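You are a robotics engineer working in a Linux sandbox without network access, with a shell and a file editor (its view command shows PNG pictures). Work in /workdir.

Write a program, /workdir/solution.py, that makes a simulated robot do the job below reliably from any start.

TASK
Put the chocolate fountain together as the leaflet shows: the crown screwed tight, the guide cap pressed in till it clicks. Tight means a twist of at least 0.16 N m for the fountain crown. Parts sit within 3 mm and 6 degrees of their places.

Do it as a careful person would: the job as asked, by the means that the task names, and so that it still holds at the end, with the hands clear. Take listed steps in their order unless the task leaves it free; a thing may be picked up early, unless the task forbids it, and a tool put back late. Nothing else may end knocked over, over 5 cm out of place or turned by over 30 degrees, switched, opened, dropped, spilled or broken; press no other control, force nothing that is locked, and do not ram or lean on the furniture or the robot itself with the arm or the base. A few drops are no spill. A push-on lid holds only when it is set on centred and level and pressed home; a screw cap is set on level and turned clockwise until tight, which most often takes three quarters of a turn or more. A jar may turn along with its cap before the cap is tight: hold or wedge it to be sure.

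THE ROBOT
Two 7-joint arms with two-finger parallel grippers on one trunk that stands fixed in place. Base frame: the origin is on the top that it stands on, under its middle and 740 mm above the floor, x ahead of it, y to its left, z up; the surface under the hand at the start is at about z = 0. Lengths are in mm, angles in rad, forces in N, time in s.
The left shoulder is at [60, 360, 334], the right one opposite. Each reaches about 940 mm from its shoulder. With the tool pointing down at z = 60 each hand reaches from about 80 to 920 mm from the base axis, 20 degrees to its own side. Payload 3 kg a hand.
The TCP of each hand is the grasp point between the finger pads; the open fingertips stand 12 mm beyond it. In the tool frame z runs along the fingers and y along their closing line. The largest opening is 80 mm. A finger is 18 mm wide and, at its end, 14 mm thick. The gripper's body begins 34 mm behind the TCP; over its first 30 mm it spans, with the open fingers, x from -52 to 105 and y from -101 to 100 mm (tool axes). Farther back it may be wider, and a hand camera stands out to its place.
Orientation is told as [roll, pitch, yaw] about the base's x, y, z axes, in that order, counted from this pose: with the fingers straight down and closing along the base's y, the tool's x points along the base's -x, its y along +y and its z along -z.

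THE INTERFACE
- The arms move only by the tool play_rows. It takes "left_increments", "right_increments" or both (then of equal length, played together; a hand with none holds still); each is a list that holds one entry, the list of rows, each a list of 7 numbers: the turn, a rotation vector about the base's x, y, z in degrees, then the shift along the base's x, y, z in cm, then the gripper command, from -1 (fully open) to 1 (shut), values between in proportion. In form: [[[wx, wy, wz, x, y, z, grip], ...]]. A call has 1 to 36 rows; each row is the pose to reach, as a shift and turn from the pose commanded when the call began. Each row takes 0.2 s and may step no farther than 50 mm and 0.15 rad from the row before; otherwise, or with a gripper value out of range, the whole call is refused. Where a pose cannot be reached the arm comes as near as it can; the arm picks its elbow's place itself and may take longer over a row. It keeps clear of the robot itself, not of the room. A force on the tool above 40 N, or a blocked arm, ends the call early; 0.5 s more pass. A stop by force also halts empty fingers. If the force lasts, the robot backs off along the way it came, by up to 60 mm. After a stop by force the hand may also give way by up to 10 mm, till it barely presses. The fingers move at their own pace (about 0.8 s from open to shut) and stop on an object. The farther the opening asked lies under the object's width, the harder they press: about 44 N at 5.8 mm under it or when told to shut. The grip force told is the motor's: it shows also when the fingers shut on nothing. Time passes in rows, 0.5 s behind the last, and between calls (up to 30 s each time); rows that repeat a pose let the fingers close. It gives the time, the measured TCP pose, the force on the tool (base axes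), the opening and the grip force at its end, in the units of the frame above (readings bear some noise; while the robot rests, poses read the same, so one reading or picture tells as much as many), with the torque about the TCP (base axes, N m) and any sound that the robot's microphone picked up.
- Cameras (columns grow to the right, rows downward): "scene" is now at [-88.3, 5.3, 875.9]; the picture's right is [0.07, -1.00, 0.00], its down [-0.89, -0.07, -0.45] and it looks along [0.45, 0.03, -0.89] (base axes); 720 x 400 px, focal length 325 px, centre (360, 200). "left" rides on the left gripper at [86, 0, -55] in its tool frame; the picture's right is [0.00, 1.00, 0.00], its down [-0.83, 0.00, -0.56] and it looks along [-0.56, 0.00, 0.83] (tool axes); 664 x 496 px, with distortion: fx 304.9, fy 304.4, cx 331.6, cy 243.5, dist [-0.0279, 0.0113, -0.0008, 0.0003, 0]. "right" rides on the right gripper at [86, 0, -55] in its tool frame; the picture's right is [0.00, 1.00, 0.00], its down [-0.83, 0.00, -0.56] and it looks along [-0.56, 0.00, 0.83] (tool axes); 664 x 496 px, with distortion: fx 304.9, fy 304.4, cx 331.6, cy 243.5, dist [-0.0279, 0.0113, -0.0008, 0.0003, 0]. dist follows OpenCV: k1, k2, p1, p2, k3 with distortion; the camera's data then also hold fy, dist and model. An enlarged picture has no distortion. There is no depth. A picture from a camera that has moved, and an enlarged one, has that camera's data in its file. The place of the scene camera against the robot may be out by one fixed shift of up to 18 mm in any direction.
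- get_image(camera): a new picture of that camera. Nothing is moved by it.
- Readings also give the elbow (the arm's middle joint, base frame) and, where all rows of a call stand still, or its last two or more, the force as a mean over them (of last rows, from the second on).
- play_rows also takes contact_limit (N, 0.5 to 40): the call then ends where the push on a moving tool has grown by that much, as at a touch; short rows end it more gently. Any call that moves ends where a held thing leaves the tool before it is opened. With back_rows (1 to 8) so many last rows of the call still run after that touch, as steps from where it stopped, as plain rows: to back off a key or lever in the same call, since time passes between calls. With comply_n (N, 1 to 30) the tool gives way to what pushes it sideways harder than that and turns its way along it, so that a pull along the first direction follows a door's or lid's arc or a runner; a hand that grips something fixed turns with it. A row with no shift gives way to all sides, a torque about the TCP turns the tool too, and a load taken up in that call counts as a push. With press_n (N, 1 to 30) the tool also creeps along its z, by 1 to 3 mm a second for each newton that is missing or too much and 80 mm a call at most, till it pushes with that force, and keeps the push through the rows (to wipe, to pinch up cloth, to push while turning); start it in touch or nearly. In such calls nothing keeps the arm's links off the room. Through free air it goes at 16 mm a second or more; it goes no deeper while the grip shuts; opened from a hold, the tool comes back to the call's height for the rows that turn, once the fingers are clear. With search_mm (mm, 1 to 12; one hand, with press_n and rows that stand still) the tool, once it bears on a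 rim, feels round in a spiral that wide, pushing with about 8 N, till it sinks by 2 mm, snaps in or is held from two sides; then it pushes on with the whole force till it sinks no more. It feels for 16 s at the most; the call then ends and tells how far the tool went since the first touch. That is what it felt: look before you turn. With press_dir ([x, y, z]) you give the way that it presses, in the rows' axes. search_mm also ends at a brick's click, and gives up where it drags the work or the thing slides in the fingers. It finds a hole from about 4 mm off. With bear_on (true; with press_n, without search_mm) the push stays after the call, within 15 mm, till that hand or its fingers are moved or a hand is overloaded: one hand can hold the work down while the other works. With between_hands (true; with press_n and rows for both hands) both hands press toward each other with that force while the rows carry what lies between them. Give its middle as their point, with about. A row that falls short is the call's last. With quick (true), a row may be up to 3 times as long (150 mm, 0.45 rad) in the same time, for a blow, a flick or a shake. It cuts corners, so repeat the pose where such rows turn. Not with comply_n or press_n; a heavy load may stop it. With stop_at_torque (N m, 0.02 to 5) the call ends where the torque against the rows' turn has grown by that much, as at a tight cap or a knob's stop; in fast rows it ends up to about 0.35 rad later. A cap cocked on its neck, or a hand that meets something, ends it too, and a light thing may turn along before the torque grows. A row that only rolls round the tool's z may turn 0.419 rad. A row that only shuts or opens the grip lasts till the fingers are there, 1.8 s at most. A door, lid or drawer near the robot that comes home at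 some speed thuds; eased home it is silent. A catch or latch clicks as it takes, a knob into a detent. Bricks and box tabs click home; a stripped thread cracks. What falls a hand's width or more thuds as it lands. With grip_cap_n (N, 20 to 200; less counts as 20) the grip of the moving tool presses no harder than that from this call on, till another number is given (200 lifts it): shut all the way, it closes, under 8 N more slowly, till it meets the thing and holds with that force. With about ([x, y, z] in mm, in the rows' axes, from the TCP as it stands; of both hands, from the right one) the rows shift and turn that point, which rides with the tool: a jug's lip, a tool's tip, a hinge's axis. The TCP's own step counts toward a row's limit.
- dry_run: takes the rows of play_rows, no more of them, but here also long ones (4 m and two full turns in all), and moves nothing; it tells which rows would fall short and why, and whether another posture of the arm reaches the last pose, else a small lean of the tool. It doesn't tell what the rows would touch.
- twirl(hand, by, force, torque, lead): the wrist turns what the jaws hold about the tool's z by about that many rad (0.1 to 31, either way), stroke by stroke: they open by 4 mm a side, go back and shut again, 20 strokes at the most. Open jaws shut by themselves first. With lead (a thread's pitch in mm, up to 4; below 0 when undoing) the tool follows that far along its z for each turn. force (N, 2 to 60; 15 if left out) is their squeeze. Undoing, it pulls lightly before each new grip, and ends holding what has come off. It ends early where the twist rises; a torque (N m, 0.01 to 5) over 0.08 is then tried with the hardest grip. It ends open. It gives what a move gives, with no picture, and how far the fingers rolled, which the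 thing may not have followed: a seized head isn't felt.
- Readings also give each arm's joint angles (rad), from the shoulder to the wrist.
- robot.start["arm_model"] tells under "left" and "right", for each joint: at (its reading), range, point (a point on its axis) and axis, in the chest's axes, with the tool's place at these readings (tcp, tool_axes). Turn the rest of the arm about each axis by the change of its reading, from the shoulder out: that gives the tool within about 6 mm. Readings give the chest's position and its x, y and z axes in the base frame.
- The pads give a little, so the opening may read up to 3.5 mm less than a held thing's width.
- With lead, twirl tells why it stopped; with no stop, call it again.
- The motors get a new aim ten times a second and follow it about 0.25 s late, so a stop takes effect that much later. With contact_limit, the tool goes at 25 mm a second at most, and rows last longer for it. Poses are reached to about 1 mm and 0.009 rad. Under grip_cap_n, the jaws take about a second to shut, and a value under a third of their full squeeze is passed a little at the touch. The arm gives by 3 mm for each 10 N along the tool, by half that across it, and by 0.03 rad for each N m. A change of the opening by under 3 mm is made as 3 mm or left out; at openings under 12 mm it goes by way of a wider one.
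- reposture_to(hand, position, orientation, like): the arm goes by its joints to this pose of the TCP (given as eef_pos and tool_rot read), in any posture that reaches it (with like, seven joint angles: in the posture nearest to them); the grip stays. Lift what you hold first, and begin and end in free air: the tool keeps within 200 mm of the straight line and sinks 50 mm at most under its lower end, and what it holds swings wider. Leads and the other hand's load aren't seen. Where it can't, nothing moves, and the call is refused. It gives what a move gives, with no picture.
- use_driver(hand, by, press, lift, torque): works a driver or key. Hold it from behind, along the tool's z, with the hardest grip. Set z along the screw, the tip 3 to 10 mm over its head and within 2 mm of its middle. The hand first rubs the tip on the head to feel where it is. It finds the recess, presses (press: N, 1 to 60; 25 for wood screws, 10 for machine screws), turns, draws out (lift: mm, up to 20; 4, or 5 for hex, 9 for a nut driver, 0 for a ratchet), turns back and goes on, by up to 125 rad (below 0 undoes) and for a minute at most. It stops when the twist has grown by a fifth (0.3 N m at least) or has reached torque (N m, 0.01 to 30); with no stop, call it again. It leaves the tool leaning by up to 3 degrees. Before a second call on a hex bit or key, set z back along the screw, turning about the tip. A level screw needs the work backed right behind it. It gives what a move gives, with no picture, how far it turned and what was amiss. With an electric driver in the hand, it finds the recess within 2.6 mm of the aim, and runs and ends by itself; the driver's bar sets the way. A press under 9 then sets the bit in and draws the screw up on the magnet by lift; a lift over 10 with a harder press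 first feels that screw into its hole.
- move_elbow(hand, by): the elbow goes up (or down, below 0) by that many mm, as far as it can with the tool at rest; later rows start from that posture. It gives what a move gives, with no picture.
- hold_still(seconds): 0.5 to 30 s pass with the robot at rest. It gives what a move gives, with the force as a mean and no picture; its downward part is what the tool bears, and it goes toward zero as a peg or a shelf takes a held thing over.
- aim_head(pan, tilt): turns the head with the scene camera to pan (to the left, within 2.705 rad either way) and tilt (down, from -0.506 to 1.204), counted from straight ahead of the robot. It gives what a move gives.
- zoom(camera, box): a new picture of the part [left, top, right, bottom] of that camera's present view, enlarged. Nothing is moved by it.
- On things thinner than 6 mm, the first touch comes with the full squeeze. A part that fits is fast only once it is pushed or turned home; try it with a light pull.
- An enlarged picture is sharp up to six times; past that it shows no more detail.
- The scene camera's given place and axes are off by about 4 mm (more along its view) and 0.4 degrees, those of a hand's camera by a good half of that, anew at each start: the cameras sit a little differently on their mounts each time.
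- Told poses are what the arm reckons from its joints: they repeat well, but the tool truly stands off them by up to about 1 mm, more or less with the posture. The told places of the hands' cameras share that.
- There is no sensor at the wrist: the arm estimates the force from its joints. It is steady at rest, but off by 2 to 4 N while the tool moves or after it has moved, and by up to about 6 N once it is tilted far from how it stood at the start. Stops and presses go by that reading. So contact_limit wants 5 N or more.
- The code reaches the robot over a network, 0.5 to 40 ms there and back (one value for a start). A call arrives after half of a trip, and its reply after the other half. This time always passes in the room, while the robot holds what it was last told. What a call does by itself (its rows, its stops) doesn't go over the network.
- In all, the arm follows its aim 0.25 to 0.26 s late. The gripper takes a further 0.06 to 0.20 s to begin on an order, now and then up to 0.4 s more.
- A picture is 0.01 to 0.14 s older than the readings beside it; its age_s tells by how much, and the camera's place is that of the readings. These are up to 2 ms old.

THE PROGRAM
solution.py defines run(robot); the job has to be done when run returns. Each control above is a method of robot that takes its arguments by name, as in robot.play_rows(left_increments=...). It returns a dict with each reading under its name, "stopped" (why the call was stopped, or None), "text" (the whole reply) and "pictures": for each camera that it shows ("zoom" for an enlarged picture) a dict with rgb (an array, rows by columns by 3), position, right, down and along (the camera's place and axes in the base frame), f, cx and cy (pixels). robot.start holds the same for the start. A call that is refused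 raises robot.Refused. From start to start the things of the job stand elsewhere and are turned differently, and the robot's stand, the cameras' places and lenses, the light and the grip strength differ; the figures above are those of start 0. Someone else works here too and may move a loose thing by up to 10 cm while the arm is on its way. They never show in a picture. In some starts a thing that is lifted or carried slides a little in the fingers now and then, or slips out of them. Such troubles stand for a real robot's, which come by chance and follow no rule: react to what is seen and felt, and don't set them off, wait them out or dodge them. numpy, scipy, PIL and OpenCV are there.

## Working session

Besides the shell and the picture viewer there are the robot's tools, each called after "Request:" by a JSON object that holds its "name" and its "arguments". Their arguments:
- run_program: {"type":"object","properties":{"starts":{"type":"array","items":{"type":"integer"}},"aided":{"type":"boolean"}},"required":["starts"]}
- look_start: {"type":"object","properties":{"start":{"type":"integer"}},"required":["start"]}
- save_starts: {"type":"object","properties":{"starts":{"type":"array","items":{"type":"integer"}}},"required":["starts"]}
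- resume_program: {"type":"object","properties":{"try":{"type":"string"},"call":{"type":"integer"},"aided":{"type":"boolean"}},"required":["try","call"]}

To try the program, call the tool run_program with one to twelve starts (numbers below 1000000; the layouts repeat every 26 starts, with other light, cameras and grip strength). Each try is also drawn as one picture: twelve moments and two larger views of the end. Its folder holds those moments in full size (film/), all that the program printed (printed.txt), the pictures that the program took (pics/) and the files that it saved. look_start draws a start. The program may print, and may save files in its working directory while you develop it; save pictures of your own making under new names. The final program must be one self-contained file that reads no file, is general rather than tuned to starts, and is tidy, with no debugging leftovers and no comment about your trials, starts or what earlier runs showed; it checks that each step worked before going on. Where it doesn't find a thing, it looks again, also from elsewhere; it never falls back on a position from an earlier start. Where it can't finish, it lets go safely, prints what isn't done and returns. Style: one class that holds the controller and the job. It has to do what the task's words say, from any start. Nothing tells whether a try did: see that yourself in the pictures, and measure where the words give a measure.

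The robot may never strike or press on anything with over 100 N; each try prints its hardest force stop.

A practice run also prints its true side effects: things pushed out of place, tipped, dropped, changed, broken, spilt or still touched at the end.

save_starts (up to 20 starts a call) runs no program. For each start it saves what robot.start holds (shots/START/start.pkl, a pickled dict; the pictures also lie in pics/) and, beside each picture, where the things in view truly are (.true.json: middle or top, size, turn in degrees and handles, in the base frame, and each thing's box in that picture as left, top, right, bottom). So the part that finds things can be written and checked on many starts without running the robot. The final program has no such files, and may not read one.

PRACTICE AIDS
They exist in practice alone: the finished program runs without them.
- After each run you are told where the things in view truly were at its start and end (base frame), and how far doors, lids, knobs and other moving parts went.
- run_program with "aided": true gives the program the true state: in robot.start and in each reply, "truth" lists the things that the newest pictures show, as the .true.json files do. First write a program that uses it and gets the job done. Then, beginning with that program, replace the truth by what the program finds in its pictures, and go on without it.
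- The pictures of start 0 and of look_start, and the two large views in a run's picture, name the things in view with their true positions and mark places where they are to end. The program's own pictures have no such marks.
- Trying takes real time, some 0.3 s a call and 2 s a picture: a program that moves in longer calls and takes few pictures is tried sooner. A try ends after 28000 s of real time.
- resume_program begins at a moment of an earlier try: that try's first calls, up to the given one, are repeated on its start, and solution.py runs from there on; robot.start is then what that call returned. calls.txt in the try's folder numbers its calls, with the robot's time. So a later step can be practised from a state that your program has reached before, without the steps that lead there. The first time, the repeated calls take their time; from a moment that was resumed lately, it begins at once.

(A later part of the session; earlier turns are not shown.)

```bash
cd /workdir; sed -n 1,330p src/e_job.py
```

```text
# ---------------------------------------------------------------- the controller and the job

class FountainBuilder:
    """One arm works at a time while the other waits at the side. A setback raises RuntimeError."""

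    def __init__(self, robot):
        self.robot, self.readings, self.lens = robot, dict(robot.start), {}
        self.arms = [Record(name=name, side=side, opening=80, lens_error=None,
                            shoulder=np.add(robot.start["chest position"], robot.start["arm_model"][name]["point"][0]))
                     for name, side in (("left", 1), ("right", -1))]
        for self.arm in self.arms:
            self.learn_lens(self.arm.name, robot.start, self.tool())
        self.fountain = Record(shape=BASE, pose=None, seen=False)
        self.parts = [Record(shape=shape, pose=None, seen=False, grip=grip, width=width, seat=seat, play=play)
                      for shape, grip, width, seat, play in STEPS]
        self.board = self.leaflet = self.held = self.hold = None

    # ------------------------------------------------------------ the job

    def run(self):
        finish = {SMALL.name: self.seat_tiers, CROWN.name: self.tighten_crown, CAP.name: self.press_cap}
        try:
            self.persist(self.survey)
            self.persist(self.measure_base)
            while self.parts:
                part = self.parts[0]
                self.persist(self.install, part)
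                if part.shape.name in finish:
                    self.persist(finish[part.shape.name], part, tries=3)
                self.fountain.shape = stacked(self.fountain.shape, part.shape, part.seat)
                self.parts.pop(0)
            self.persist(self.park)
            print("The fountain is together: the crown is tight and the cap has clicked.")
        except (RuntimeError, self.robot.Refused) as trouble:
            print(f"Stopped: {trouble}. Not done:", ", ".join(part.shape.name for part in self.parts) or "parking")
            self.let_go()

    def persist(self, action, *arguments, tries=6):
        for left in reversed(range(tries)):
            try:
                return action(*arguments)
            except RuntimeError as trouble:
                if not left:
                    raise
                print(f"Trying again: {trouble}.")
                self.back_off()

    def back_off(self):
        """Rises clear of the work, with the part if it is still in the fingers."""
        if not self.held:
            self.set_opening(min(80, self.gap() + 14))
        rise = self.fountain.shape.height + 50 + (self.held.grip if self.held else 12) - self.tool()[2, 3]
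        self.follow([moved(self.tool(), Z * max(rise, 0))], 15)

    def let_go(self):
        for action in (self.back_off, self.set_aside, self.park):
            try:
                if self.held or action != self.set_aside:
                    action()
            except (RuntimeError, self.robot.Refused) as trouble:
                print(f"While letting go: {trouble}.")

    def install(self, part):
        if not self.held and not self.near_seat(part):
            self.take(part)
            if angle(self.hold[:3, 2], -Z) > 0.15 or not self.serves(self.arm, part):
                self.set_aside()
                self.take(part)
        if self.held:
            self.insert(part)
        self.check_seated(part, part.play + 2.5)

    def near_seat(self, part):
        return part.seen and np.linalg.norm((part.pose - self.fountain.pose)[:2, 3]) < 40

    # ------------------------------------------------------------ taking and setting down

    def take(self, part):
        self.locate(part)
        arm, grasp = self.plan_grasp(part, self.arms)
        self.use(arm)
        over = stance(arm, pose(apply(part.pose, Z * part.shape.height)), 45, roll_of(arm, grasp))
        self.travel(over, part.width + 18)
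        self.inspect(part)
        grasp = self.plan_grasp(part, [arm])[1]
        self.travel(moved(grasp, (part.shape.height - part.grip + 22) * part.pose[:3, 2]))
        if self.feel_way(grasp) > 3:
            raise RuntimeError(f"the hand met something on its way to the {part.shape.name}")
        self.close_on(part, part.width)
        hold = np.linalg.inv(self.tool()) @ part.pose
        self.held, self.hold = part, moved(hold, -Y * apply(hold, Z * part.grip)[1])
        self.move([moved(self.tool(), 30 * Z)], 8)

    def plan_grasp(self, part, arms):
        """The arm and tool pose that take the part with room to spare and with the least detour."""
        options = []
        for arm in arms:
            for lean in (0, -0.25, 0.25, -0.5, 0.5) if part.shape.height < 50 else (0,):
                detour = 5 * (lean != 0 or not self.serves(arm, part)) + 4 * abs(lean) + 0.3 * (arm is not self.arm)
                detour += self.effort(arm, part.pose[:3, 3])
                for roll in np.linspace(-2.4, 2.4, 33):
                    tool = stance(arm, part.pose, part.grip + 6 * abs(lean), roll, lean)
                    room = self.room(arm, tool, part.width + 18, part) if strain(arm, tool) < 2.4 else 0
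                    cost = strain(arm, tool) + 0.02 * max(0, 25 - room) ** 2 + 0.1 * abs(roll - roll_of(arm, self.tool(arm)))
                    if room > 2:
                        options.append((cost + detour, arm, tool))
        if not options:
            part.seen = False
            raise RuntimeError(f"no hand can get at the {part.shape.name}")
        return min(options, key=lambda option: option[0])[1:]

    @staticmethod
    def effort(arm, place):
        """The strain of working at a place on the board and over it."""
        return sum(strain(arm, stance(arm, pose(place), height, 0)) for height in (30, 260))

    def serves(self, arm, part):
        """Whether an arm reaches high enough over the fountain to fit the part."""
        return strain(arm, stance(arm, self.fountain.pose, self.fountain.shape.height + part.grip + 25, 0)) < 1.5

    def close_on(self, part, width):
        self.set_opening(0)
        if not -5 < self.gap() - width < 2.5:
            raise RuntimeError(f"the fingers did not close on the {part.shape.name}")

    def set_aside(self):
        """Stands the held part on a free spot of the board from where it is easy to take and fit."""
        part, corner = self.held, np.array([365, 125]) - self.held.shape.radius
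        spots = apply(self.board, box((*-corner, 0), (*corner, 0), 20))
        low, high = (np.min([distance(shape, where, spots + rise * Z) for shape, where in self.solids()], axis=0)
                     for rise in (0, part.grip + PALM + 10))
        effort = {arm.name: np.array([self.effort(arm, spot) for spot in spots]) for arm in self.arms}
        onward = np.min([effort[arm.name] + 9 * (not self.serves(arm, part)) for arm in self.arms], axis=0)
        cost = (np.maximum(part.shape.radius + 35 - low, 0) / 3 + np.maximum(90 - high, 0) / 15 + onward
                + effort[self.arm.name] + np.linalg.norm(spots - self.tool()[:3, 3], axis=1) / 1000)
        spot, tool = self.plan_setting([pose(spot) for spot in spots[np.argsort(cost)[:6]]], 24)
        self.travel(moved(tool, 40 * Z))
        self.inspect_hold()
        if self.feel_way(moved(self.tool_for(spot), -4 * Z)) > 9:
            raise RuntimeError(f"the spot for the {part.shape.name} is not free")
        self.release()

    def plan_setting(self, places, ways):
        """The easiest way to hold the part at one of the places, turned about its axis: its pose and the tool's."""
        options = []
        for place in places:
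            for yaw in np.arange(ways) * 2 * np.pi / ways:
                where = place @ pose(turn=Z * yaw)
                tool = where @ np.linalg.inv(self.hold)
                room = self.room(self.arm, tool, self.held.width + 14)
                turn = abs(roll_of(self.arm, tool) - roll_of(self.arm, self.tool()))
                options.append((strain(self.arm, tool) + 0.02 * max(0, 25 - room) ** 2 + 0.1 * turn, where, tool))
        return min(options, key=lambda option: option[0])[1:]

    def tool_for(self, place, keyed=False):
        """The tool pose, turned least from the present one, that puts the held part at a place."""
        yaw = heading((self.tool() @ self.hold)[:3, 0] @ place[:3, :3])
        return place @ pose(turn=Z * (yaw - keyed * wrap(yaw, np.pi / 2))) @ np.linalg.inv(self.hold)

    def release(self):
        part = self.held
        part.pose, self.held = self.tool() @ self.hold, None
        self.set_opening(part.width + 14)
        self.move([moved(self.tool(), (part.shape.height - part.grip + 30) * part.pose[:3, 2])], 15)

    # ------------------------------------------------------------ fitting

    def insert(self, part):
        """Lines the held part up over the fountain, lowers it as far as it goes and lets go."""
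        top = self.fountain.shape.height
        above = top + (25 if part.shape.keyed else 12)
        self.aim(part, above)
        axis = self.fountain.pose[:3, 2]
        tool = self.tool_for(self.fountain.pose @ pose(Z * part.seat), part.shape.keyed)
        self.move([moved(tool, (height - part.seat) * axis) for height in (above, top + 3)], 25)
        self.settle(moved(tool, (top + 3 - part.seat) * axis))
        # The palm must stay over the auger's tip, so the lower rings slide the last of their way down the tube.
        lowest = max(-2, top + 3 - PALM - self.height_of(tool))
        goal, allowed = moved(tool, lowest * axis), max(0, part.play - lowest) + 2
        if self.feel_way(goal) > allowed and self.coax(part, goal) > allowed:
            raise RuntimeError(f"the {part.shape.name} did not go on")
        self.release()

    def aim(self, part, above):
        """Holds the part beside the fountain's top and measures both with the same camera."""
        for _ in range(3):
            tool = self.plan_setting([self.fountain.pose @ pose(Z * above)], 4 if part.shape.keyed else 24)[1]
            beside = [moved(tool, side * (part.shape.radius + 28) * tool[:3, 1]) for side in (-1, 1)]
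            self.travel(min(beside, key=lambda option: strain(self.arm, option)))
            if self.inspect_top():
                return self.inspect_hold()
            self.locate(self.fountain)
        raise RuntimeError("the fountain's top can't be made out")

    def coax(self, part, goal):
        """Pushes lightly while turning a keyed part to and fro, or while feeling round with a plain one."""
        start, axis = self.tool(), self.fountain.pose[:3, 2]
        if part.shape.keyed:
            for yaw in np.radians([3, -3, 6, -6, 9, -9, 12, -12]):
                sunk = self.height_of(start) - self.height_of(self.tool())
                if sunk < 4:
                    self.follow([moved(start, -sunk * axis, yaw * axis, self.fountain.pose[:3, 3])], rest=3, press_n=6)
        else:
            self.follow([start], rest=3, press_n=8, search_mm=3)
        return self.feel_way(moved(self.tool(), (self.height_of(goal) - self.height_of(self.tool())) * axis))

    def height_of(self, where):
        """Height over the fountain's foot, along its axis."""
        return (where - self.fountain.pose)[:3, 3] @ self.fountain.pose[:3, 2]

    def check_seated(self, part, tolerance):
        self.inspect_seat(part)
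        if self.rise(part) > tolerance:
            raise RuntimeError(f"the {part.shape.name} sits {self.rise(part):.0f} mm too high")
        if part.shape.keyed:
            self.fountain.pose = self.fountain.pose @ pose(turn=Z * heading(part.pose[:3, 0] @ self.fountain.pose[:3, :3]))

    def rise(self, part):
        return self.height_of(part.pose) - part.seat

    def wring(self, part, grip, width, force):
        """One clockwise stroke on a fitted part, pressing it down. Returns the twist at the stroke's end."""
        axis, height = self.fountain.pose[:3, 2], self.height_of(part.pose) + grip
        start = stance(self.arm, self.fountain.pose, height, self.arm.side * STROKE / 2)
        if self.height_of(self.tool()) > height + 10:
            self.travel(stance(self.arm, self.fountain.pose, height + 40, roll_of(self.arm, self.tool())), part.width + 14)
            if self.feel_way(moved(self.tool(), -40 * axis)) > 3:
                raise RuntimeError(f"the hand met something on its way to the {part.shape.name}")
        self.spin(self.arm.side * (roll_of(self.arm, start) - roll_of(self.arm, self.tool())))
        self.settle(start)
        self.close_on(part, width)
        self.spin(-STROKE, press_n=force)
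        loaded = self.torque()
        self.follow([moved(self.tool(), GIVE * force * axis)])
        self.set_opening(part.width + 14)
        return (loaded - self.torque()) @ axis

    def seat_tiers(self, part):
        """The upper tiers can catch on their spacers; turning the top one under a push settles both."""
        for _ in range(3):
            if self.rise(part) > 1.2:
                for _ in range(2):
                    self.wring(part, 29, part.width, 9)
                self.move([moved(self.tool(), 45 * self.fountain.pose[:3, 2])], 15)
                self.inspect_seat(part)
        if self.rise(part) > 2.8:
            raise RuntimeError("the tiers do not settle")

    def tighten_crown(self, part):
        """The tube turns along unless it is pressed on the pan, so the push sets the twist."""
        lead, axis = THREAD_PITCH * STROKE / (2 * np.pi), self.fountain.pose[:3, 2]
        for force in [8] * int(self.rise(part) / lead) + [25, 25, 28, 30]:
            twist = self.wring(part, 13, 40, force)
            part.pose = moved(part.pose, -min(lead, self.rise(part)) * axis)
            if force > 20 and twist > 1.25 * TIGHT:
                break
        self.move([moved(self.tool(), 55 * axis)], 15)
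        self.check_seated(part, 1.5)
        if twist < TIGHT:
            raise RuntimeError(f"the crown takes only {twist:.2f} N m")

    def press_cap(self, part):
        """Pushes on the cap's knob with the shut fingertips, ever harder, till it clicks."""
        axis = self.fountain.pose[:3, 2]
        touch = stance(self.arm, self.fountain.pose, part.seat + CAP.height + 12, roll_of(self.arm, self.tool()))
        self.set_opening(0)
        self.travel(moved(touch, 12 * axis))
        self.feel_way(moved(touch, -3 * axis))
        clicked = "snap" in self.readings["text"]
        for force, deeper in ((18, 0), (30, 0), (None, 3), (None, 7)):
            if not clicked:
                self.follow([moved(self.tool(), -deeper * axis)], rest=5, **({"press_n": force} if force else {}))
                clicked = "snap" in self.readings["text"]
        self.follow([moved(self.tool(), 45 * axis)], 15)
        self.check_seated(part, 1.5)
        if not clicked:
            raise RuntimeError("the cap did not click")

    # ------------------------------------------------------------ finding things

    def survey(self):
        """With both arms out of the way, the head camera finds the board, the leaflet and the parts."""
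        for self.arm in self.arms:
            self.park()
        self.call("aim_head", pan=0.0, tilt=1.05)
        self.learn_lens("scene", self.call("get_image", camera="scene"), pose())
        view = self.look((400, 0, 0), 450, "scene")
        guesses = [pose((450, 0, BOARD_TOP), Z * yaw) for yaw in np.arange(0, np.pi, 0.025)]
        board = search([view], BOARD, guesses, grid(240, 7), (10, 0.1, 0.001, 0.03), cropped=False)
        if board.match < 0.5:
            raise RuntimeError("the board can't be seen")
        view.known.append((BOARD, board.pose))
        guesses = [pose((300, 0, 0), Z * yaw) for yaw in np.arange(0, 2 * np.pi, 0.05)]
        leaflet = search([view], LEAFLET, guesses, grid(400, 7), (10, 0.1, 0.001, 0.05), cropped=False)
        self.board, self.leaflet = board.pose, leaflet.pose
        self.take_stock([self.look(place, 215, "scene") for place in self.stations()], self.board_places(), 0.6)

    def measure_base(self):
        self.locate(self.fountain)
        self.travel(self.viewpoint(self.fountain.pose[:3, 3], 210, 0))
        self.inspect(self.fountain)

    def stations(self):
        return apply(self.board, [(along, 0, 0) for along in (-290, 0, 290)])

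    def board_places(self):
        return apply(self.board, box((-400, -160, 0), (400, 160, 0), 81))

    def take_stock(self, views, places, enough):
        """Finds what the views should show: first where it was, then upright or leaning at these places."""
        loose = sorted(self.loose(), key=lambda part: PLAINEST_FIRST.index(part.shape.name))
        wanted = [thing for thing in [self.fountain] + loose
                  if not thing.seen or min(off_centre(view, thing.pose[:3, 3]) for view in views) < 0.85]
        for stage, needed in enumerate((0.55, 0.7, enough)):
            for thing in [thing for thing in wanted if thing.seen or stage]:
                shape = thing.shape
                if stage:
                    guesses = upright(shape, places) + (leaning(shape, places) if stage == 2 else [])
                    fit = search(views, shape, guesses, grid(50, 2.5), (5, 3, 0.02 * stage ** 2, 0.3), cropped=False)
                else:
                    fit = search(views, shape, spun(shape, [thing.pose]), grid(25, 2.5), (5, 3, 0.02, 0.3), cropped=False)
                thing.seen = fit.quality > needed
                if thing.seen:
                    thing.pose, wanted = fit.pose, [other for other in wanted if other is not thing]
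                    for view in views:
                        view.known.append((shape, fit.pose))
                        view.solids.append((shape, fit.pose))

    def locate(self, thing):
        """Looks from above where the thing was; failing that, over the whole board, from two sides."""
```

```bash
cd /workdir; sed -n 330,700p src/e_job.py
```

```text
        """Looks from above where the thing was; failing that, over the whole board, from two sides."""
        if thing.pose is not None:
            place = thing.pose[:3, 3]
            self.take_stock([self.overlook(place, 0.8)], place + grid(80, 80), 0.66)
        for roll in (0.8, -1.2):
            if not thing.seen:
                self.take_stock([self.overlook(place, roll) for place in self.stations()], self.board_places(), 0.58)
        if not thing.seen:
            raise RuntimeError(f"the {thing.shape.name} can't be found")

    def overlook(self, place, roll):
        if not self.held:
            self.use(min(self.arms, key=lambda arm: self.effort(arm, place) + 0.3 * (arm is not self.arm)))
        self.travel(self.viewpoint(place, 310 + (self.held.grip if self.held else 0), 60, roll))
        return self.look(place, 190)

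    def viewpoint(self, place, height, back, roll=0.8):
        """A pose in easy reach from which the hand's camera sees a place."""
        options = []
        for turn in roll + np.linspace(-3, 3, 13):
            for further in (0, 50, 100, 150):
                tool = stance(self.arm, pose((*place[:2], 0)), height, turn) @ pose(X * (back + further))
                tight = max(0, 30 - self.room(self.arm, tool, 80)) / 5
                options.append((3 * strain(self.arm, tool) + tight + abs(turn - roll) + further / 50, tool))
        return min(options, key=lambda option: option[0])[1]

    def calibrate(self):
        """Seen from three sides, a part seems to shift by the error in the camera's given place."""
        def worth(thing):
            awkward = strain(self.arm, stance(self.arm, thing.pose, 210, 0)) > 1 or thing.pose[2, 2] < 0.9995
            return thing.shape.radius - 100 * awkward

        mark = max((thing for thing in [self.fountain] + self.loose() if thing.seen), key=worth)
        rates, places = [], []
        for roll in (1.6, 0, -1.6):
            self.travel(stance(self.arm, pose(mark.pose[:3, 3]), max(165, mark.shape.height + 60), roll), 80)
            self.inspect(mark, 25)
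            rates.append(np.hstack([np.eye(3)[:, :2], self.tool()[:3, :3]]))
            places.append(mark.pose[:3, 3] - BOARD_TOP * Z)
        solution, misfit = np.linalg.lstsq(np.vstack(rates), np.hstack(places), rcond=None)[:2]
        if misfit[0] > 6:
            raise RuntimeError(f"the {mark.shape.name} did not keep still")
        self.arm.lens_error, mark.pose[:3, 3] = solution[2:], (*solution[:2], BOARD_TOP)

    # ------------------------------------------------------------ measuring things

    def close_ups(self, thing, where, slack=10):
        """A view of the whole thing and, for the auger, a closer one of its flight's end."""
        shape = thing.shape
        views = [self.look(apply(where, Z * shape.height / 2), np.hypot(shape.radius, shape.height / 2) + slack)]
        if shape is AUGER:
            views.append(self.look(apply(where, Z * (shape.height - 20)), 18 + slack))
        for view in views:
            view.solids += self.solids(thing)
        return views

    def inspect(self, thing, slack=10):
        """Measures a thing that stands under the hand."""
        shape, doubt, shifts = thing.shape, (3, 3, 0.1, 0.2), grid(slack, 1.5)
        views, place = self.close_ups(thing, thing.pose, slack), [thing.pose[:3, 3]]
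        fit = measure(views, shape, spun(shape, [thing.pose]), shifts, doubt)
        if fit.match < 0.75:
            other = measure(views, shape, upright(shape, place) + leaning(shape, place), shifts, doubt)
            fit = max(fit, other, key=lambda fit: fit.match)
        thing.seen = fit.match > 0.55
        if not thing.seen:
            raise RuntimeError(f"the {shape.name} is not where it was")
        if angle(fit.pose[:3, 2], Z) < 0.04:
            level = moved(fit.pose, turn=swing(fit.pose[:3, 2], Z), about=apply(fit.pose, Z * shape.height / 2))
            fit = refine(views, shape, level, (1, 1, 1e-4, 0.1), 0.8)
        thing.pose = fit.pose

    def inspect_hold(self):
        """Measures how the held part sits in the fingers."""
        part, tool = self.held, self.tool()
        where, (across, closing, along) = tool @ self.hold, tool[:3, :3].T
        guesses = [moved(where, turn=closing * tip, about=tool[:3, 3]) for tip in np.linspace(-0.1, 0.1, 7)]
        fit = measure(self.close_ups(part, where), part.shape, guesses, grid(6, 1, across, along), (1, 1, 0.03, 0.1))
        if fit.match < 0.45:
            raise RuntimeError(f"the {part.shape.name} can't be made out in the fingers")
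        self.hold = np.linalg.inv(tool) @ fit.pose

    def inspect_top(self):
        """Measures where the fountain's top is. Says whether it was there."""
        fountain, axis = self.fountain, self.fountain.pose[:3, 2]
        view = self.look(apply(fountain.pose, Z * (fountain.shape.height - 12)), 28)
        view.solids.append((self.held.shape, self.tool() @ self.hold))
        fit = measure([view], fountain.shape, [fountain.pose], grid(6, 1), (2, 0.3, 1e-4, 0.1))
        fountain.seen = fit.match > 0.5
        if fountain.seen:
            top = apply(fit.pose, Z * fountain.shape.height)
            where = moved(fit.pose, turn=swing(fit.pose[:3, 2], axis), about=top)
            fountain.pose = moved(where, -self.height_of(where) * axis)
        return fountain.seen

    def inspect_seat(self, part):
        """Measures a part that has been set on the fountain, from a second side if need be."""
        axis, roll = self.fountain.pose[:3, 2], roll_of(self.arm, self.tool())
        seat = moved(part.pose, -self.rise(part) * axis)
        top = apply(self.fountain.pose, Z * max(part.seat + part.shape.height, self.fountain.shape.height))
        for turn in (roll, roll - np.copysign(1.5, roll)):
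            self.travel(self.viewpoint(top, top[2] + 30, 30, turn), 80)
            fit = measure(self.close_ups(part, seat, 14), part.shape, [seat], np.arange(-3, 14, 0.7)[:, None] * axis,
                          (0.5, 2, 0.01, 0.1))
            part.seen = fit.match > 0.5 and np.linalg.norm(np.cross(fit.pose[:3, 3] - top, axis)) < 3.5
            if part.seen:
                part.pose = fit.pose
                return
        raise RuntimeError(f"the {part.shape.name} is not on its seat")

    def learn_lens(self, camera, reply, carrier):
        picture = reply["pictures"][camera]
        view = view_of(picture)
        mount = pose(view.eye)
        mount[:3, :3] = view.axes
        self.lens[camera] = Record(mount=np.linalg.inv(carrier) @ mount, focal=view.focal, centre=view.centre,
                                   size=np.array(view.rgb.shape[1::-1]))

    def look(self, place, radius, camera=None):
        """An enlarged view of a ball, from the working hand's camera unless another is named."""
        lens, carrier = self.lens[camera or self.arm.name], pose() if camera else self.tool()
        local = apply(np.linalg.inv(carrier @ lens.mount), place)
        scale = lens.focal / max(local[2], 1)
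        half = lens.size / 2 * np.clip(2 * radius * scale / lens.size[1], 1 / 6, 0.99)
        middle = np.clip(lens.centre + local[:2] * scale, half, lens.size - half)
        corners = np.hstack([middle - half, middle + half]).tolist()
        view = view_of(self.call("zoom", camera=camera or self.arm.name, box=corners)["pictures"]["zoom"])
        if not camera:
            view.solids += [(FINGER, carrier @ pose((0, side * (self.gap() / 2 + 8), -PALM))) for side in (-1, 1)]
            if self.arm.lens_error is not None:
                view.eye -= carrier[:3, :3] @ self.arm.lens_error
        return view

    # ------------------------------------------------------------ keeping clear

    def loose(self):
        return [part for part in self.parts if part is not self.held]

    def solids(self, but=None):
        return [(thing.shape, thing.pose) for thing in [self.fountain] + self.loose()
                if thing.pose is not None and thing is not but]

    def room(self, arm, tool, opening, but=None, load=np.zeros((0, 3))):
        """The gap that the hand, the forearm and a load leave to everything else."""
        body, wrist = apply(tool, np.vstack([HAND, load])), wrist_of(arm, tool)
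        fingers = apply(tool, [(x, side * (opening / 2 + y), z) for side in (-1, 1) for x in (-9, 9)
                               for y, z in ((0, 12), (14, 12), (26, -20))])
        elbow = (wrist + arm.shoulder) / 2 + 230 * Z
        points = np.vstack([body, fingers, wrist, wrist + (elbow - wrist) / 4])
        girth = np.repeat([0, 60], [len(points) - 2, 2])
        things = self.solids(but) + ([] if self.leaflet is None else [(LEAFLET, self.leaflet)])
        robot = [(MAST, pose())] + [(PEDESTAL, pose(each.shoulder * (1, 1, 0))) for each in self.arms]
        return min([(distance(shape, where, points) - girth).min() for shape, where in things]
                   + [distance(shape, where, body).min() for shape, where in robot] + [body[:, 2].min() - BOARD_TOP])

    # ------------------------------------------------------------ moving

    def use(self, arm):
        if arm is not self.arm:
            self.park()
            self.arm = arm
        if arm.lens_error is None and any(thing.seen for thing in [self.fountain] + self.loose()):
            self.calibrate()

    def park(self):
        self.travel(stance(self.arm, pose((460, 690 * self.arm.side, 0)), 350, 0.8))

    def travel(self, goal, opening=None):
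        """Goes to a pose by the lowest way that keeps clear of everything."""
        start, options = self.tool(), []
        load = apply(self.hold, self.held.shape.edges[::12, :3]) if self.held else np.zeros((0, 3))
        self.arm.opening = opening or self.arm.opening
        for floor in np.arange(min(start[2, 3], goal[2, 3], 430), 440, 15):
            way = arc(self.arm, *(moved(end, Z * max(0, floor - end[2, 3])) for end in (start, goal)))
            out = [min(np.linalg.norm((tool - end)[:2, 3]) for end in (start, goal)) for tool in way]
            spare = min(self.room(self.arm, tool, max(self.gap(), self.arm.opening), load=load) - min(35, 8 + away / 3)
                        for tool, away in zip(way, out))
            options.append((spare, way))
            if spare > 0:
                break
        self.move(max(options, key=lambda option: option[0])[1] + [goal])

    def move(self, way, step=45):
        """A move through free air that has to arrive."""
        stopped = self.follow(way, step, rest=1)
        if stopped or np.linalg.norm((self.tool() - way[-1])[:3, 3]) > 10:
            raise RuntimeError(f"the {self.arm.name} hand did not get there ({stopped or 'out of reach'})")

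    def settle(self, goal):
        for _ in range(2):
            if np.linalg.norm((self.tool() - goal)[:3, 3]) > 0.4 or np.linalg.norm(turn_between(self.tool(), goal)) > 0.005:
                self.follow([goal])

    def feel_way(self, goal):
        """Moves slowly till the goal or a touch. Returns how much of the way is left."""
        left = np.inf
        while left > 2.5:
            before, stopped = left, self.follow([goal], 4.9, contact_limit=7)
            left = np.linalg.norm((self.tool() - goal)[:3, 3])
            if not stopped or before - left < 1.5:
                break
        return left

    def spin(self, yaw, **options):
        """Rolls the tool about its own axis, anticlockwise as seen from above."""
        start = self.tool()
        way = [start @ pose(turn=-Z * turn) for turn in np.linspace(0, yaw, 2 + int(abs(yaw) / 0.35))[1:]]
        if self.follow(way, turn_step=0.4, rest=1, **options):
            raise RuntimeError("the hand was stopped while turning")

    def follow(self, way, step=45, turn_step=0.14, rest=0, **options):
        """Plays a way of tool poses. Returns why it was stopped, if it was."""
        poses = [self.tool()]
        for goal in way:
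            last = poses[-1]
            shift, turn = (goal - last)[:3, 3], turn_between(last, goal)
            count = 1 + int(max(np.linalg.norm(shift) / step, np.linalg.norm(turn) / turn_step))
            poses += [moved(last, shift * share, turn * share) for share in np.arange(1, count + 1) / count]
        poses += poses[-1:] * rest
        for first in range(0, len(poses) - 1, 36):
            origin, grip = poses[first], 1 - self.arm.opening / 40
            rows = np.array([[*np.degrees(turn_between(origin, where)), *(where - origin)[:3, 3] / 10, grip]
                             for where in poses[first + 1:first + 37]])
            stopped = self.call("play_rows", **{self.arm.name + "_increments": [rows.tolist()]}, **options)["stopped"]
            if self.held and self.gap() < 0.7 * self.held.width:
                part, self.held = self.held, None
                part.pose, part.seen = pose((*self.tool()[:2, 3], BOARD_TOP)), False
                raise RuntimeError(f"the {part.shape.name} slipped out")
            if stopped:
                return stopped
        return None

    def set_opening(self, opening):
        self.arm.opening = opening
        self.follow([self.tool()])

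    def call(self, name, **arguments):
        reply = getattr(self.robot, name)(**arguments)
        self.readings.update(reply)
        return reply

    def tool(self, arm=None):
        name = (arm or self.arm).name
        turn = Rotation.from_euler("xyz", self.readings[name + "_tool_rot"]).as_rotvec()
        return pose(self.readings[name + "_eef_pos"], turn) @ DOWN

    def gap(self):
        return self.readings[self.arm.name + "_finger_gap"]

    def torque(self):
        return np.array(self.readings[self.arm.name + "_wrist_torque"])


def run(robot):
    FountainBuilder(robot).run()
```

```bash
cd /workdir; cat dev/debug.py; cat dev/mock.py; cat dev/lay2.py; python3 dev/lay2.py | head -80
```

```text
import time as _time, json as _json
_Base=FountainBuilder
def _f(v,n=1): return '['+' '.join(('%.'+str(n)+'f')%x for x in v)+']'
class FountainBuilder(_Base):
    def __init__(s,robot):
        s.n=0; s.T={}; s.t0=_time.time(); s.views=[]; s.fits=[]
        _Base.__init__(s,robot)
    def call(s,name,**k):
        r=_Base.call(s,name,**k); s.n+=1
        if name=='play_rows' and r[s.arm.name+'_elbow'][2]<400: print('   LOW ELBOW #%d'%s.n,s.arm.name,r[s.arm.name+'_elbow'],r[s.arm.name+'_eef_pos'])
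        if 'short' in r['text']: print('   SHORT #%d'%s.n,[l[:200] for l in r['text'].split('\n') if 'short' in l])
        if r.get('truth'):
            s.lastT=r['truth']
        extra=[l for l in r['text'].split('\n') if l.startswith('heard')]
        if name=='play_rows' and (r['stopped'] or extra or 'press_n' in k):
            h=s.arm.name; print('   #%d'%s.n,{a:b for a,b in k.items() if 'incr' not in a},'pos',r[h+'_eef_pos'],'F',r[h+'_force'],'T',r[h+'_wrist_torque'],'gap',r[h+'_finger_gap'],('touch' if 'as much as was asked' in (r['stopped'] or '') else (r['stopped'] or '')[:200]),extra)
        return r
    def look(s,*a,**k):
        v=_Base.look(s,*a,**k); v.n=s.n; s.views.append(v); s.views=s.views[-4:]; return v
    def vs(s,tag,shape,where,height=None):
        key=shape.name.split()[-1] if 'tier' not in shape.name else shape.name
        if key=='fountain': key='base'; shape=BASE
        c=apply(where,Z*shape.height/2); out='%s #%d t%.0f %s %s tilt %.1f yaw %.1f m%s'%(tag,s.n,s.readings['time'],key,_f(where[:3,3]),np.degrees(angle(where[:3,2],Z)),np.degrees(heading(where[:3,0])),_f(_M[-1:],2))
        L=[t for t in getattr(s,'lastT',[]) if key in t['name']]
        if L:
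            t=min(L,key=lambda t:np.linalg.norm(c-t['centre'])); out+='  ERR %s tilt %.1f'%(_f(c-t['centre']),t['tilt'])
            if shape.keyed: out+=' yaw %.1f'%wrap(np.degrees(heading(where[:3,0]))-t['yaw']-(180 if shape.flight else 0),360 if shape.flight else 90)
        print(out)
    def take_stock(s,views,places,enough):
        _Base.take_stock(s,views,places,enough)
        print('stock #%d'%s.n,' '.join('%s%s%s'%(t.shape.name.split()[0 if 'tier' in t.shape.name else -1][:4],_f(t.pose[:2,3],0) if t.pose is not None else '',('' if t.seen else '?')+('T%.0f'%np.degrees(angle(t.pose[:3,2],Z)) if t.pose is not None and t.pose[2,2]<0.998 else '')) for t in [s.fountain]+s.parts),'real %.0f'%(_time.time()-s.t0))
    def inspect(s,thing,*a):
        try: _Base.inspect(s,thing,*a)
        finally: s.vs('inspect',thing.shape,thing.pose)
    def inspect_hold(s):
        before=s.hold
        try: _Base.inspect_hold(s)
        finally: s.vs('hold',s.held.shape,s.tool()@s.hold); print('    in hand',_f(s.hold[:3,3]),'was',_f(before[:3,3]),'axis',_f(np.degrees(s.hold[:2,2])),'gap',s.gap())
    def inspect_top(s):
        r=_Base.inspect_top(s); s.vs('top',s.fountain.shape,s.fountain.pose); return r
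    def inspect_seat(s,part):
        try: _Base.inspect_seat(s,part)
        finally:
            s.vs('seat %.1f'%s.rise(part),part.shape,part.pose)
            y={t['name']:t['yaw'] for t in getattr(s,'lastT',[])}
            if 'fountain crown' in y and 'riser tube' in y and part.shape is CROWN: print('   crown rel yaw %.0f'%((y['fountain crown']-y['riser tube'])%360))
    def calibrate(s):
        _Base.calibrate(s); print('lens error',s.arm.name,_f(s.arm.lens_error,2))
    def plan_grasp(s,part,arms):
        h,t=_Base.plan_grasp(s,part,arms)
        if len(arms)==1: print('grasp',h.name,'roll %.1f'%roll_of(h,t),'lean %.2f'%angle(-t[:3,2],part.pose[:3,2]),'room %.0f'%s.room(h,t,part.width+18,part),'strain %.1f'%strain(h,t),'elbow',s.readings[h.name+'_elbow'],'q',_f(s.readings[h.name+'_joint angles'],1))
        return h,t
    def wring(s,*a):
        r=_Base.wring(s,*a); print('   twist %.2f'%r,a[3:]); return r
    def coax(s,part,goal):
        print('COAX at %.1f above goal'%(s.height_of(s.tool())-s.height_of(goal))); r=_Base.coax(s,part,goal); print('   left %.1f'%r); return r
    def release(s):
        print('release #%d at %.1f over seat'%(s.n,s.height_of(s.tool()@s.hold)-s.held.seat),'F',s.readings[s.arm.name+'_force']); _Base.release(s)
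    def run(s):
        try: _Base.run(s)
        finally: print('END #%d t%.0f real %.0f'%(s.n,s.readings['time'],_time.time()-s.t0))
_M=[0]; _measure=measure
def measure(*a):
    r=_measure(*a); _M.append(r.match); return r
# kinematic stand-in: checks row limits, reach, clearance, sim time on all layouts
import pickle,sys,json,glob
exec(''.join(open(f'/workdir/src/{n}.py').read() for n in ('a_geometry','b_shapes','c_parts','d_vision','e_job')))
from scipy.spatial.transform import Rotation
def truth(s):
    T={}
    for f in glob.glob(f'/workdir/shots/{s%26}/pics/*.true.json'):
        for t in json.load(open(f))['things']: T[(t['name'],tuple(t['centre']))]=t
    return list(T.values())
class Fake:
    class Refused(Exception): pass
    def __init__(s,n): s.start=pickle.load(open(f'/workdir/shots/{n}/start.pkl','rb')); s.t=0; s.worst=(99,''); s.strain=(0,''); s.calls=0
    def play_rows(s,contact_limit=None,press_n=None,**k):
        b=s.b; (key,(rows,)),=k.items(); h=b.arm.name; assert key.startswith(h) and len(rows)<=36
        T0=last=b.tool(); s.calls+=1; s.t+=0.5+0.2*len(rows)
        for r in rows:
            T=moved(T0,np.array(r[3:6])*10,np.radians(r[:3])); w=turn_between(last,T); d=np.linalg.norm((T-last)[:3,3])
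            assert d<=50 and (np.linalg.norm(w)<=0.15 or (d<1e-6 and np.linalg.norm(w)<0.419)),(d,w)
            st=strain(b.arm,T); s.strain=max(s.strain,(round(st,1),b.parts[0].shape.name if b.parts else '',h,tuple(T[:3,3].round())))
            if b.board is not None and b.parts and np.linalg.norm((T-b.fountain.pose)[:2,3])>35:
                load=apply(b.hold,b.held.shape.edges[::12,:3]) if b.held and T[2,3]-b.held.grip>45 else np.zeros((0,3))
                s.worst=min(s.worst,(round(b.room(b.arm,T,b.gap(),b.parts[0],load)),b.parts[0].shape.name,h,tuple(T[:3,3].round())))
            last=T
        gap=(1-rows[-1][6])*40
        if gap==0 and b.parts: gap=b.width
        R=Rotation.from_matrix(last[:3,:3]@DOWN[:3,:3].T).as_euler('xyz')
        return {'stopped':None,'text':'snap',h+'_eef_pos':last[:3,3],h+'_tool_rot':R,h+'_finger_gap':gap,h+'_wrist_torque':[0,0,0.3*(press_n or 0)/25]}
class Mock(FountainBuilder):
    def survey(s):
        for s.arm in s.arms: s.park()
        T=truth(s.n); B=[t for t in T if 'board' in t['name']][0]; s.board=pose((*B['centre'][:2],12),Z*np.radians(B['yaw']))
        L=[t for t in T if 'leaflet' in t['name']]
        s.leaflet=pose((*L[0]['centre'][:2],0),Z*np.radians(L[0]['yaw'])) if L else s.board@pose((0,280,-12))
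        for th in [s.fountain]+s.parts:
            t=[t for t in T if th.shape.name in t['name'] and t['size'][0]<200][0]; T.remove(t)
            u=apply(np.linalg.inv(s.board),t['centre']); out=s.board[:3,:3]@(X*np.sign(u[0]) if abs(u[0])-390>abs(u[1])-150 else Y*np.sign(u[1]))
            P=pose(t['centre'],np.cross(Z,out)*np.radians(t['tilt']))@pose(-Z*th.shape.height/2,Z*np.radians(t['yaw']))
            if t['tilt']<2: P[2,3]=12
            th.pose,th.seen=P,True
    def look(s,*a): s.pics+=1
    def take_stock(s,*a): pass
    def inspect(s,*a): s.pics+=1
    def inspect_hold(s): s.pics+=1
    def inspect_top(s): s.pics+=1; return True
    def close_on(s,part,w): s.width=w; FountainBuilder.close_on(s,part,w)
    def calibrate(s):
        FountainBuilder.calibrate(s); s.arm.lens_error=np.zeros(3)
    def close_ups(s,part,where,slack): s.pics+=1; s.ret=where if part.shape is not CROWN or s.cr else moved(where,6*Z); s.cr|=part.shape is CROWN; return s
    def take(s,part):
        FountainBuilder.take(s,part); s.log.append(s.arm.name[0].upper()+('%.0f'%(10*angle(s.hold[:3,2],-Z)) if angle(s.hold[:3,2],-Z)>0.1 else '')+('!%.0f'%r if (r:=s.room(s.arm,moved(s.tool(),-30*Z),part.width+18))<14 else ''))
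    def set_aside(s): FountainBuilder.set_aside(s); s.log.append('>'+str(s.parts[0].pose[:2,3].round().astype(int)))
def measure(b,*a): return Record(pose=b.ret,match=1)
for n in map(int,sys.argv[1:]):
    f=Fake(n); b=Mock(f); f.b=b; b.n=n; b.pics=0; b.log=[]; b.cr=False; b.width=0
    import io,contextlib; o=io.StringIO()
    with contextlib.redirect_stdout(o): b.run()
    print(n,'t%.0f'%f.t,' '.join(b.log),'| room',*f.worst[:3],[int(x) for x in f.worst[3]],'| strain',*f.strain[:3],[int(x) for x in f.strain[3]],'' if 'together' in o.getvalue() and 'again' not in o.getvalue() else o.getvalue()[:300])
import json,pickle,numpy as np
ab={'fountain base':'base','drive coupling':'coup','white auger':'aug','riser tube':'tube','large tier':'L','middle tier':'M','small tier':'S','black spacer':'sp','fountain crown':'crown','guide cap':'cap','fountain board':'BOARD','fountain leaflet':'leaf'}
for s in range(26):
    T={}
    for c in ['scene','left','right']:
        for t in json.load(open(f'shots/{s}/pics/000_{c}.true.json'))['things']:
            T[(t['name'],tuple(t['centre']))]=t
    print(s,' '.join('%s(%d,%d%s%s)'%(ab.get(t['name'],t['name']),t['centre'][0],t['centre'][1],',y%d'%t['yaw'] if ab.get(t['name']) in('BOARD','leaf') else '',',TILT%d'%t['tilt'] if t['tilt'] else ('' if t['foot_top_z'][0]==12 or ab.get(t['name']) in('BOARD','leaf') else ',Z%d'%t['foot_top_z'][0])) for t in T.values()))
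0 base(441,-29) coup(553,68) aug(539,-213) tube(670,-193) L(135,162) sp(667,-367,TILT32) M(278,42) sp(473,-197) S(401,148) crown(300,205) cap(260,257) BOARD(448,-22,y135) leaf(284,-295,y140)
1 base(442,-70) coup(617,-57) aug(431,-259) tube(386,-368) L(432,296) sp(554,-379) M(435,106) sp(629,-321) S(623,90) crown(561,192) cap(555,283) BOARD(506,-60,y89)
2 base(448,-23) coup(639,-58) aug(435,-230) tube(379,-304) L(413,276) sp(588,-384) M(440,129) sp(453,-156) S(641,59) crown(560,235) cap(572,305) BOARD(505,-30,y90) leaf(227,-82,y90)
3 base(475,-59) coup(604,-58) aug(444,-244) tube(408,-317) L(437,256) sp(624,-183) M(400,124) sp(442,-408) S(618,97) crown(538,217) cap(536,288) BOARD(509,-42,y91) leaf(193,-37,y86)
4 base(495,-30) coup(555,-165) aug(435,-230) tube(465,-390) L(424,319) sp(629,-183) M(430,135) sp(388,-192) S(589,156) crown(560,235) cap(547,334) BOARD(505,-30,y90) leaf(221,-65,y90)
5 base(501,-14) coup(627,-123) aug(446,-216) tube(434,-388) L(424,342) sp(417,-260) M(654,111) sp(377,-89) S(664,247,TILT18) crown(561,265) cap(464,182) BOARD(511,-14,y91) leaf(217,-1,y84)
6 base(504,-29) coup(621,-73) aug(441,-228) tube(498,-214) L(453,329) sp(384,-28) M(441,137) sp(592,-380) S(646,188) crown(557,173) cap(559,316) BOARD(514,-29,y89) leaf(194,-25,y83)
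7 base(499,-25) coup(642,24) aug(443,-226) tube(657,-122) L(410,310) sp(586,-178) M(431,138) sp(577,-256) S(647,237) crown(541,224) cap(564,291) BOARD(509,-25,y91)
8 base(474,-49) coup(641,-63) aug(434,-228) tube(612,-232) L(434,307) sp(475,-297) M(431,137) sp(589,-368) S(644,79) crown(562,237) cap(558,302) BOARD(505,-28,y90)
9 base(437,-47) coup(578,-154) aug(435,-230) tube(473,-333) L(408,344,TILT1) sp(617,-249) M(654,229) sp(490,-429,TILT32) S(408,119) crown(545,250) cap(545,315) BOARD(505,-30,y90) leaf(207,-36,y91)
10 base(463,-37) coup(625,-106) aug(426,-243) tube(378,-429) L(417,326) sp(629,-244) M(399,142) sp(554,-187) S(620,78) crown(565,197) cap(554,313) BOARD(497,-44,y90)
11 base(431,-103) coup(638,-101) aug(435,-230) tube(614,-196) L(440,270) sp(577,-410) M(460,114) sp(391,-384) S(624,318) crown(566,219) cap(545,315) BOARD(505,-30,y90) leaf(200,54,y95)
12 base(507,-9) coup(637,24) aug(431,-226) tube(455,-384) L(413,309) sp(379,-390) M(428,139) sp(543,-393) S(586,-174) crown(548,223) cap(568,343) BOARD(502,-26,y90)
13 base(466,-115) coup(602,-61) aug(451,-254) tube(557,-339) L(422,299) sp(605,-421) M(431,107) sp(667,-88) S(584,100) crown(572,212) cap(547,307) BOARD(519,-53,y90) leaf(242,-103,y88)
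14 base(400,-18) coup(351,-131) aug(216,-117) tube(74,-170) L(603,308) sp(288,-336) M(470,145) sp(202,-349) S(593,-41) crown(633,124) cap(573,74) BOARD(407,-25,y45)
15 base(640,-267,TILT6) coup(619,-112) aug(430,-226) tube(389,-368) L(466,342) sp(558,-423,TILT31) M(393,132) sp(473,-153) S(624,70) crown(522,161) cap(562,296) BOARD(497,-25,y91) leaf(213,-80,y88)
16 base(493,38) coup(633,-38) aug(428,-160) tube(502,-245) L(415,377) sp(606,-139) M(652,353) sp(608,-289) S(631,211) crown(540,295) cap(539,379) BOARD(503,38,y89) leaf(199,-18,y98)
17 base(490,-17) coup(605,-64) aug(428,-217) tube(384,-342) L(438,283) sp(422,-135) M(637,369,TILT10) sp(609,-369) S(633,122) crown(558,247) cap(490,188) BOARD(500,-17,y89) leaf(210,-62,y92)
18 base(457,-81) coup(604,-33) aug(435,-230) tube(403,-341) L(448,321) sp(480,-219) M(430,135) sp(613,-208) S(641,62) crown(520,178) cap(558,345) BOARD(505,-30,y90) leaf(218,-47,y93)
19 base(629,122) coup(598,-137) aug(438,-205) tube(627,-236) L(446,343) sp(603,-376) M(487,-42) sp(363,-356) S(675,-52,TILT16) crown(575,256) cap(562,337) BOARD(513,-7,y89) leaf(210,-76,y91)
20 base(495,-30) coup(608,-60) aug(435,-230) tube(640,-257) L(443,336) sp(481,-391) M(430,135) sp(595,-330) S(606,160) crown(509,225) cap(569,294) BOARD(505,-30,y90) leaf(188,-41,y91)
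21 base(435,-7) coup(573,49) aug(549,-202) tube(683,-41) L(146,176) sp(785,-186) M(282,47) sp(521,-273) S(417,226) crown(300,210) cap(317,141) BOARD(453,-13,y136) leaf(306,-308,y146)
22 base(440,-112) coup(629,-69) aug(434,-233) tube(496,-343) L(408,313) sp(590,57) M(422,132) sp(627,-204) S(480,25) crown(561,163) cap(563,312) BOARD(500,-32,y91) leaf(203,-82,y88)
23 base(441,-97) coup(606,-156) aug(440,-229) tube(496,-300) L(455,324) sp(667,-209,TILT35) M(392,105) sp(436,-403) S(523,96) crown(559,238) cap(561,334) BOARD(507,-28,y91)
24 base(467,-82) coup(614,-77) aug(432,-273) tube(382,-408) L(408,278) sp(575,-403) M(430,92) sp(566,-225) S(623,56) crown(564,156) cap(524,228) BOARD(503,-73,y90) leaf(190,-46,y84)
25 base(495,-84) coup(630,-170) aug(446,-236) tube(446,-385) L(428,279) sp(510,-274) M(675,158,TILT14) sp(630,-380) S(457,136) crown(557,257) cap(547,332) BOARD(516,-36,y90) leaf(218,-91,y85)
```

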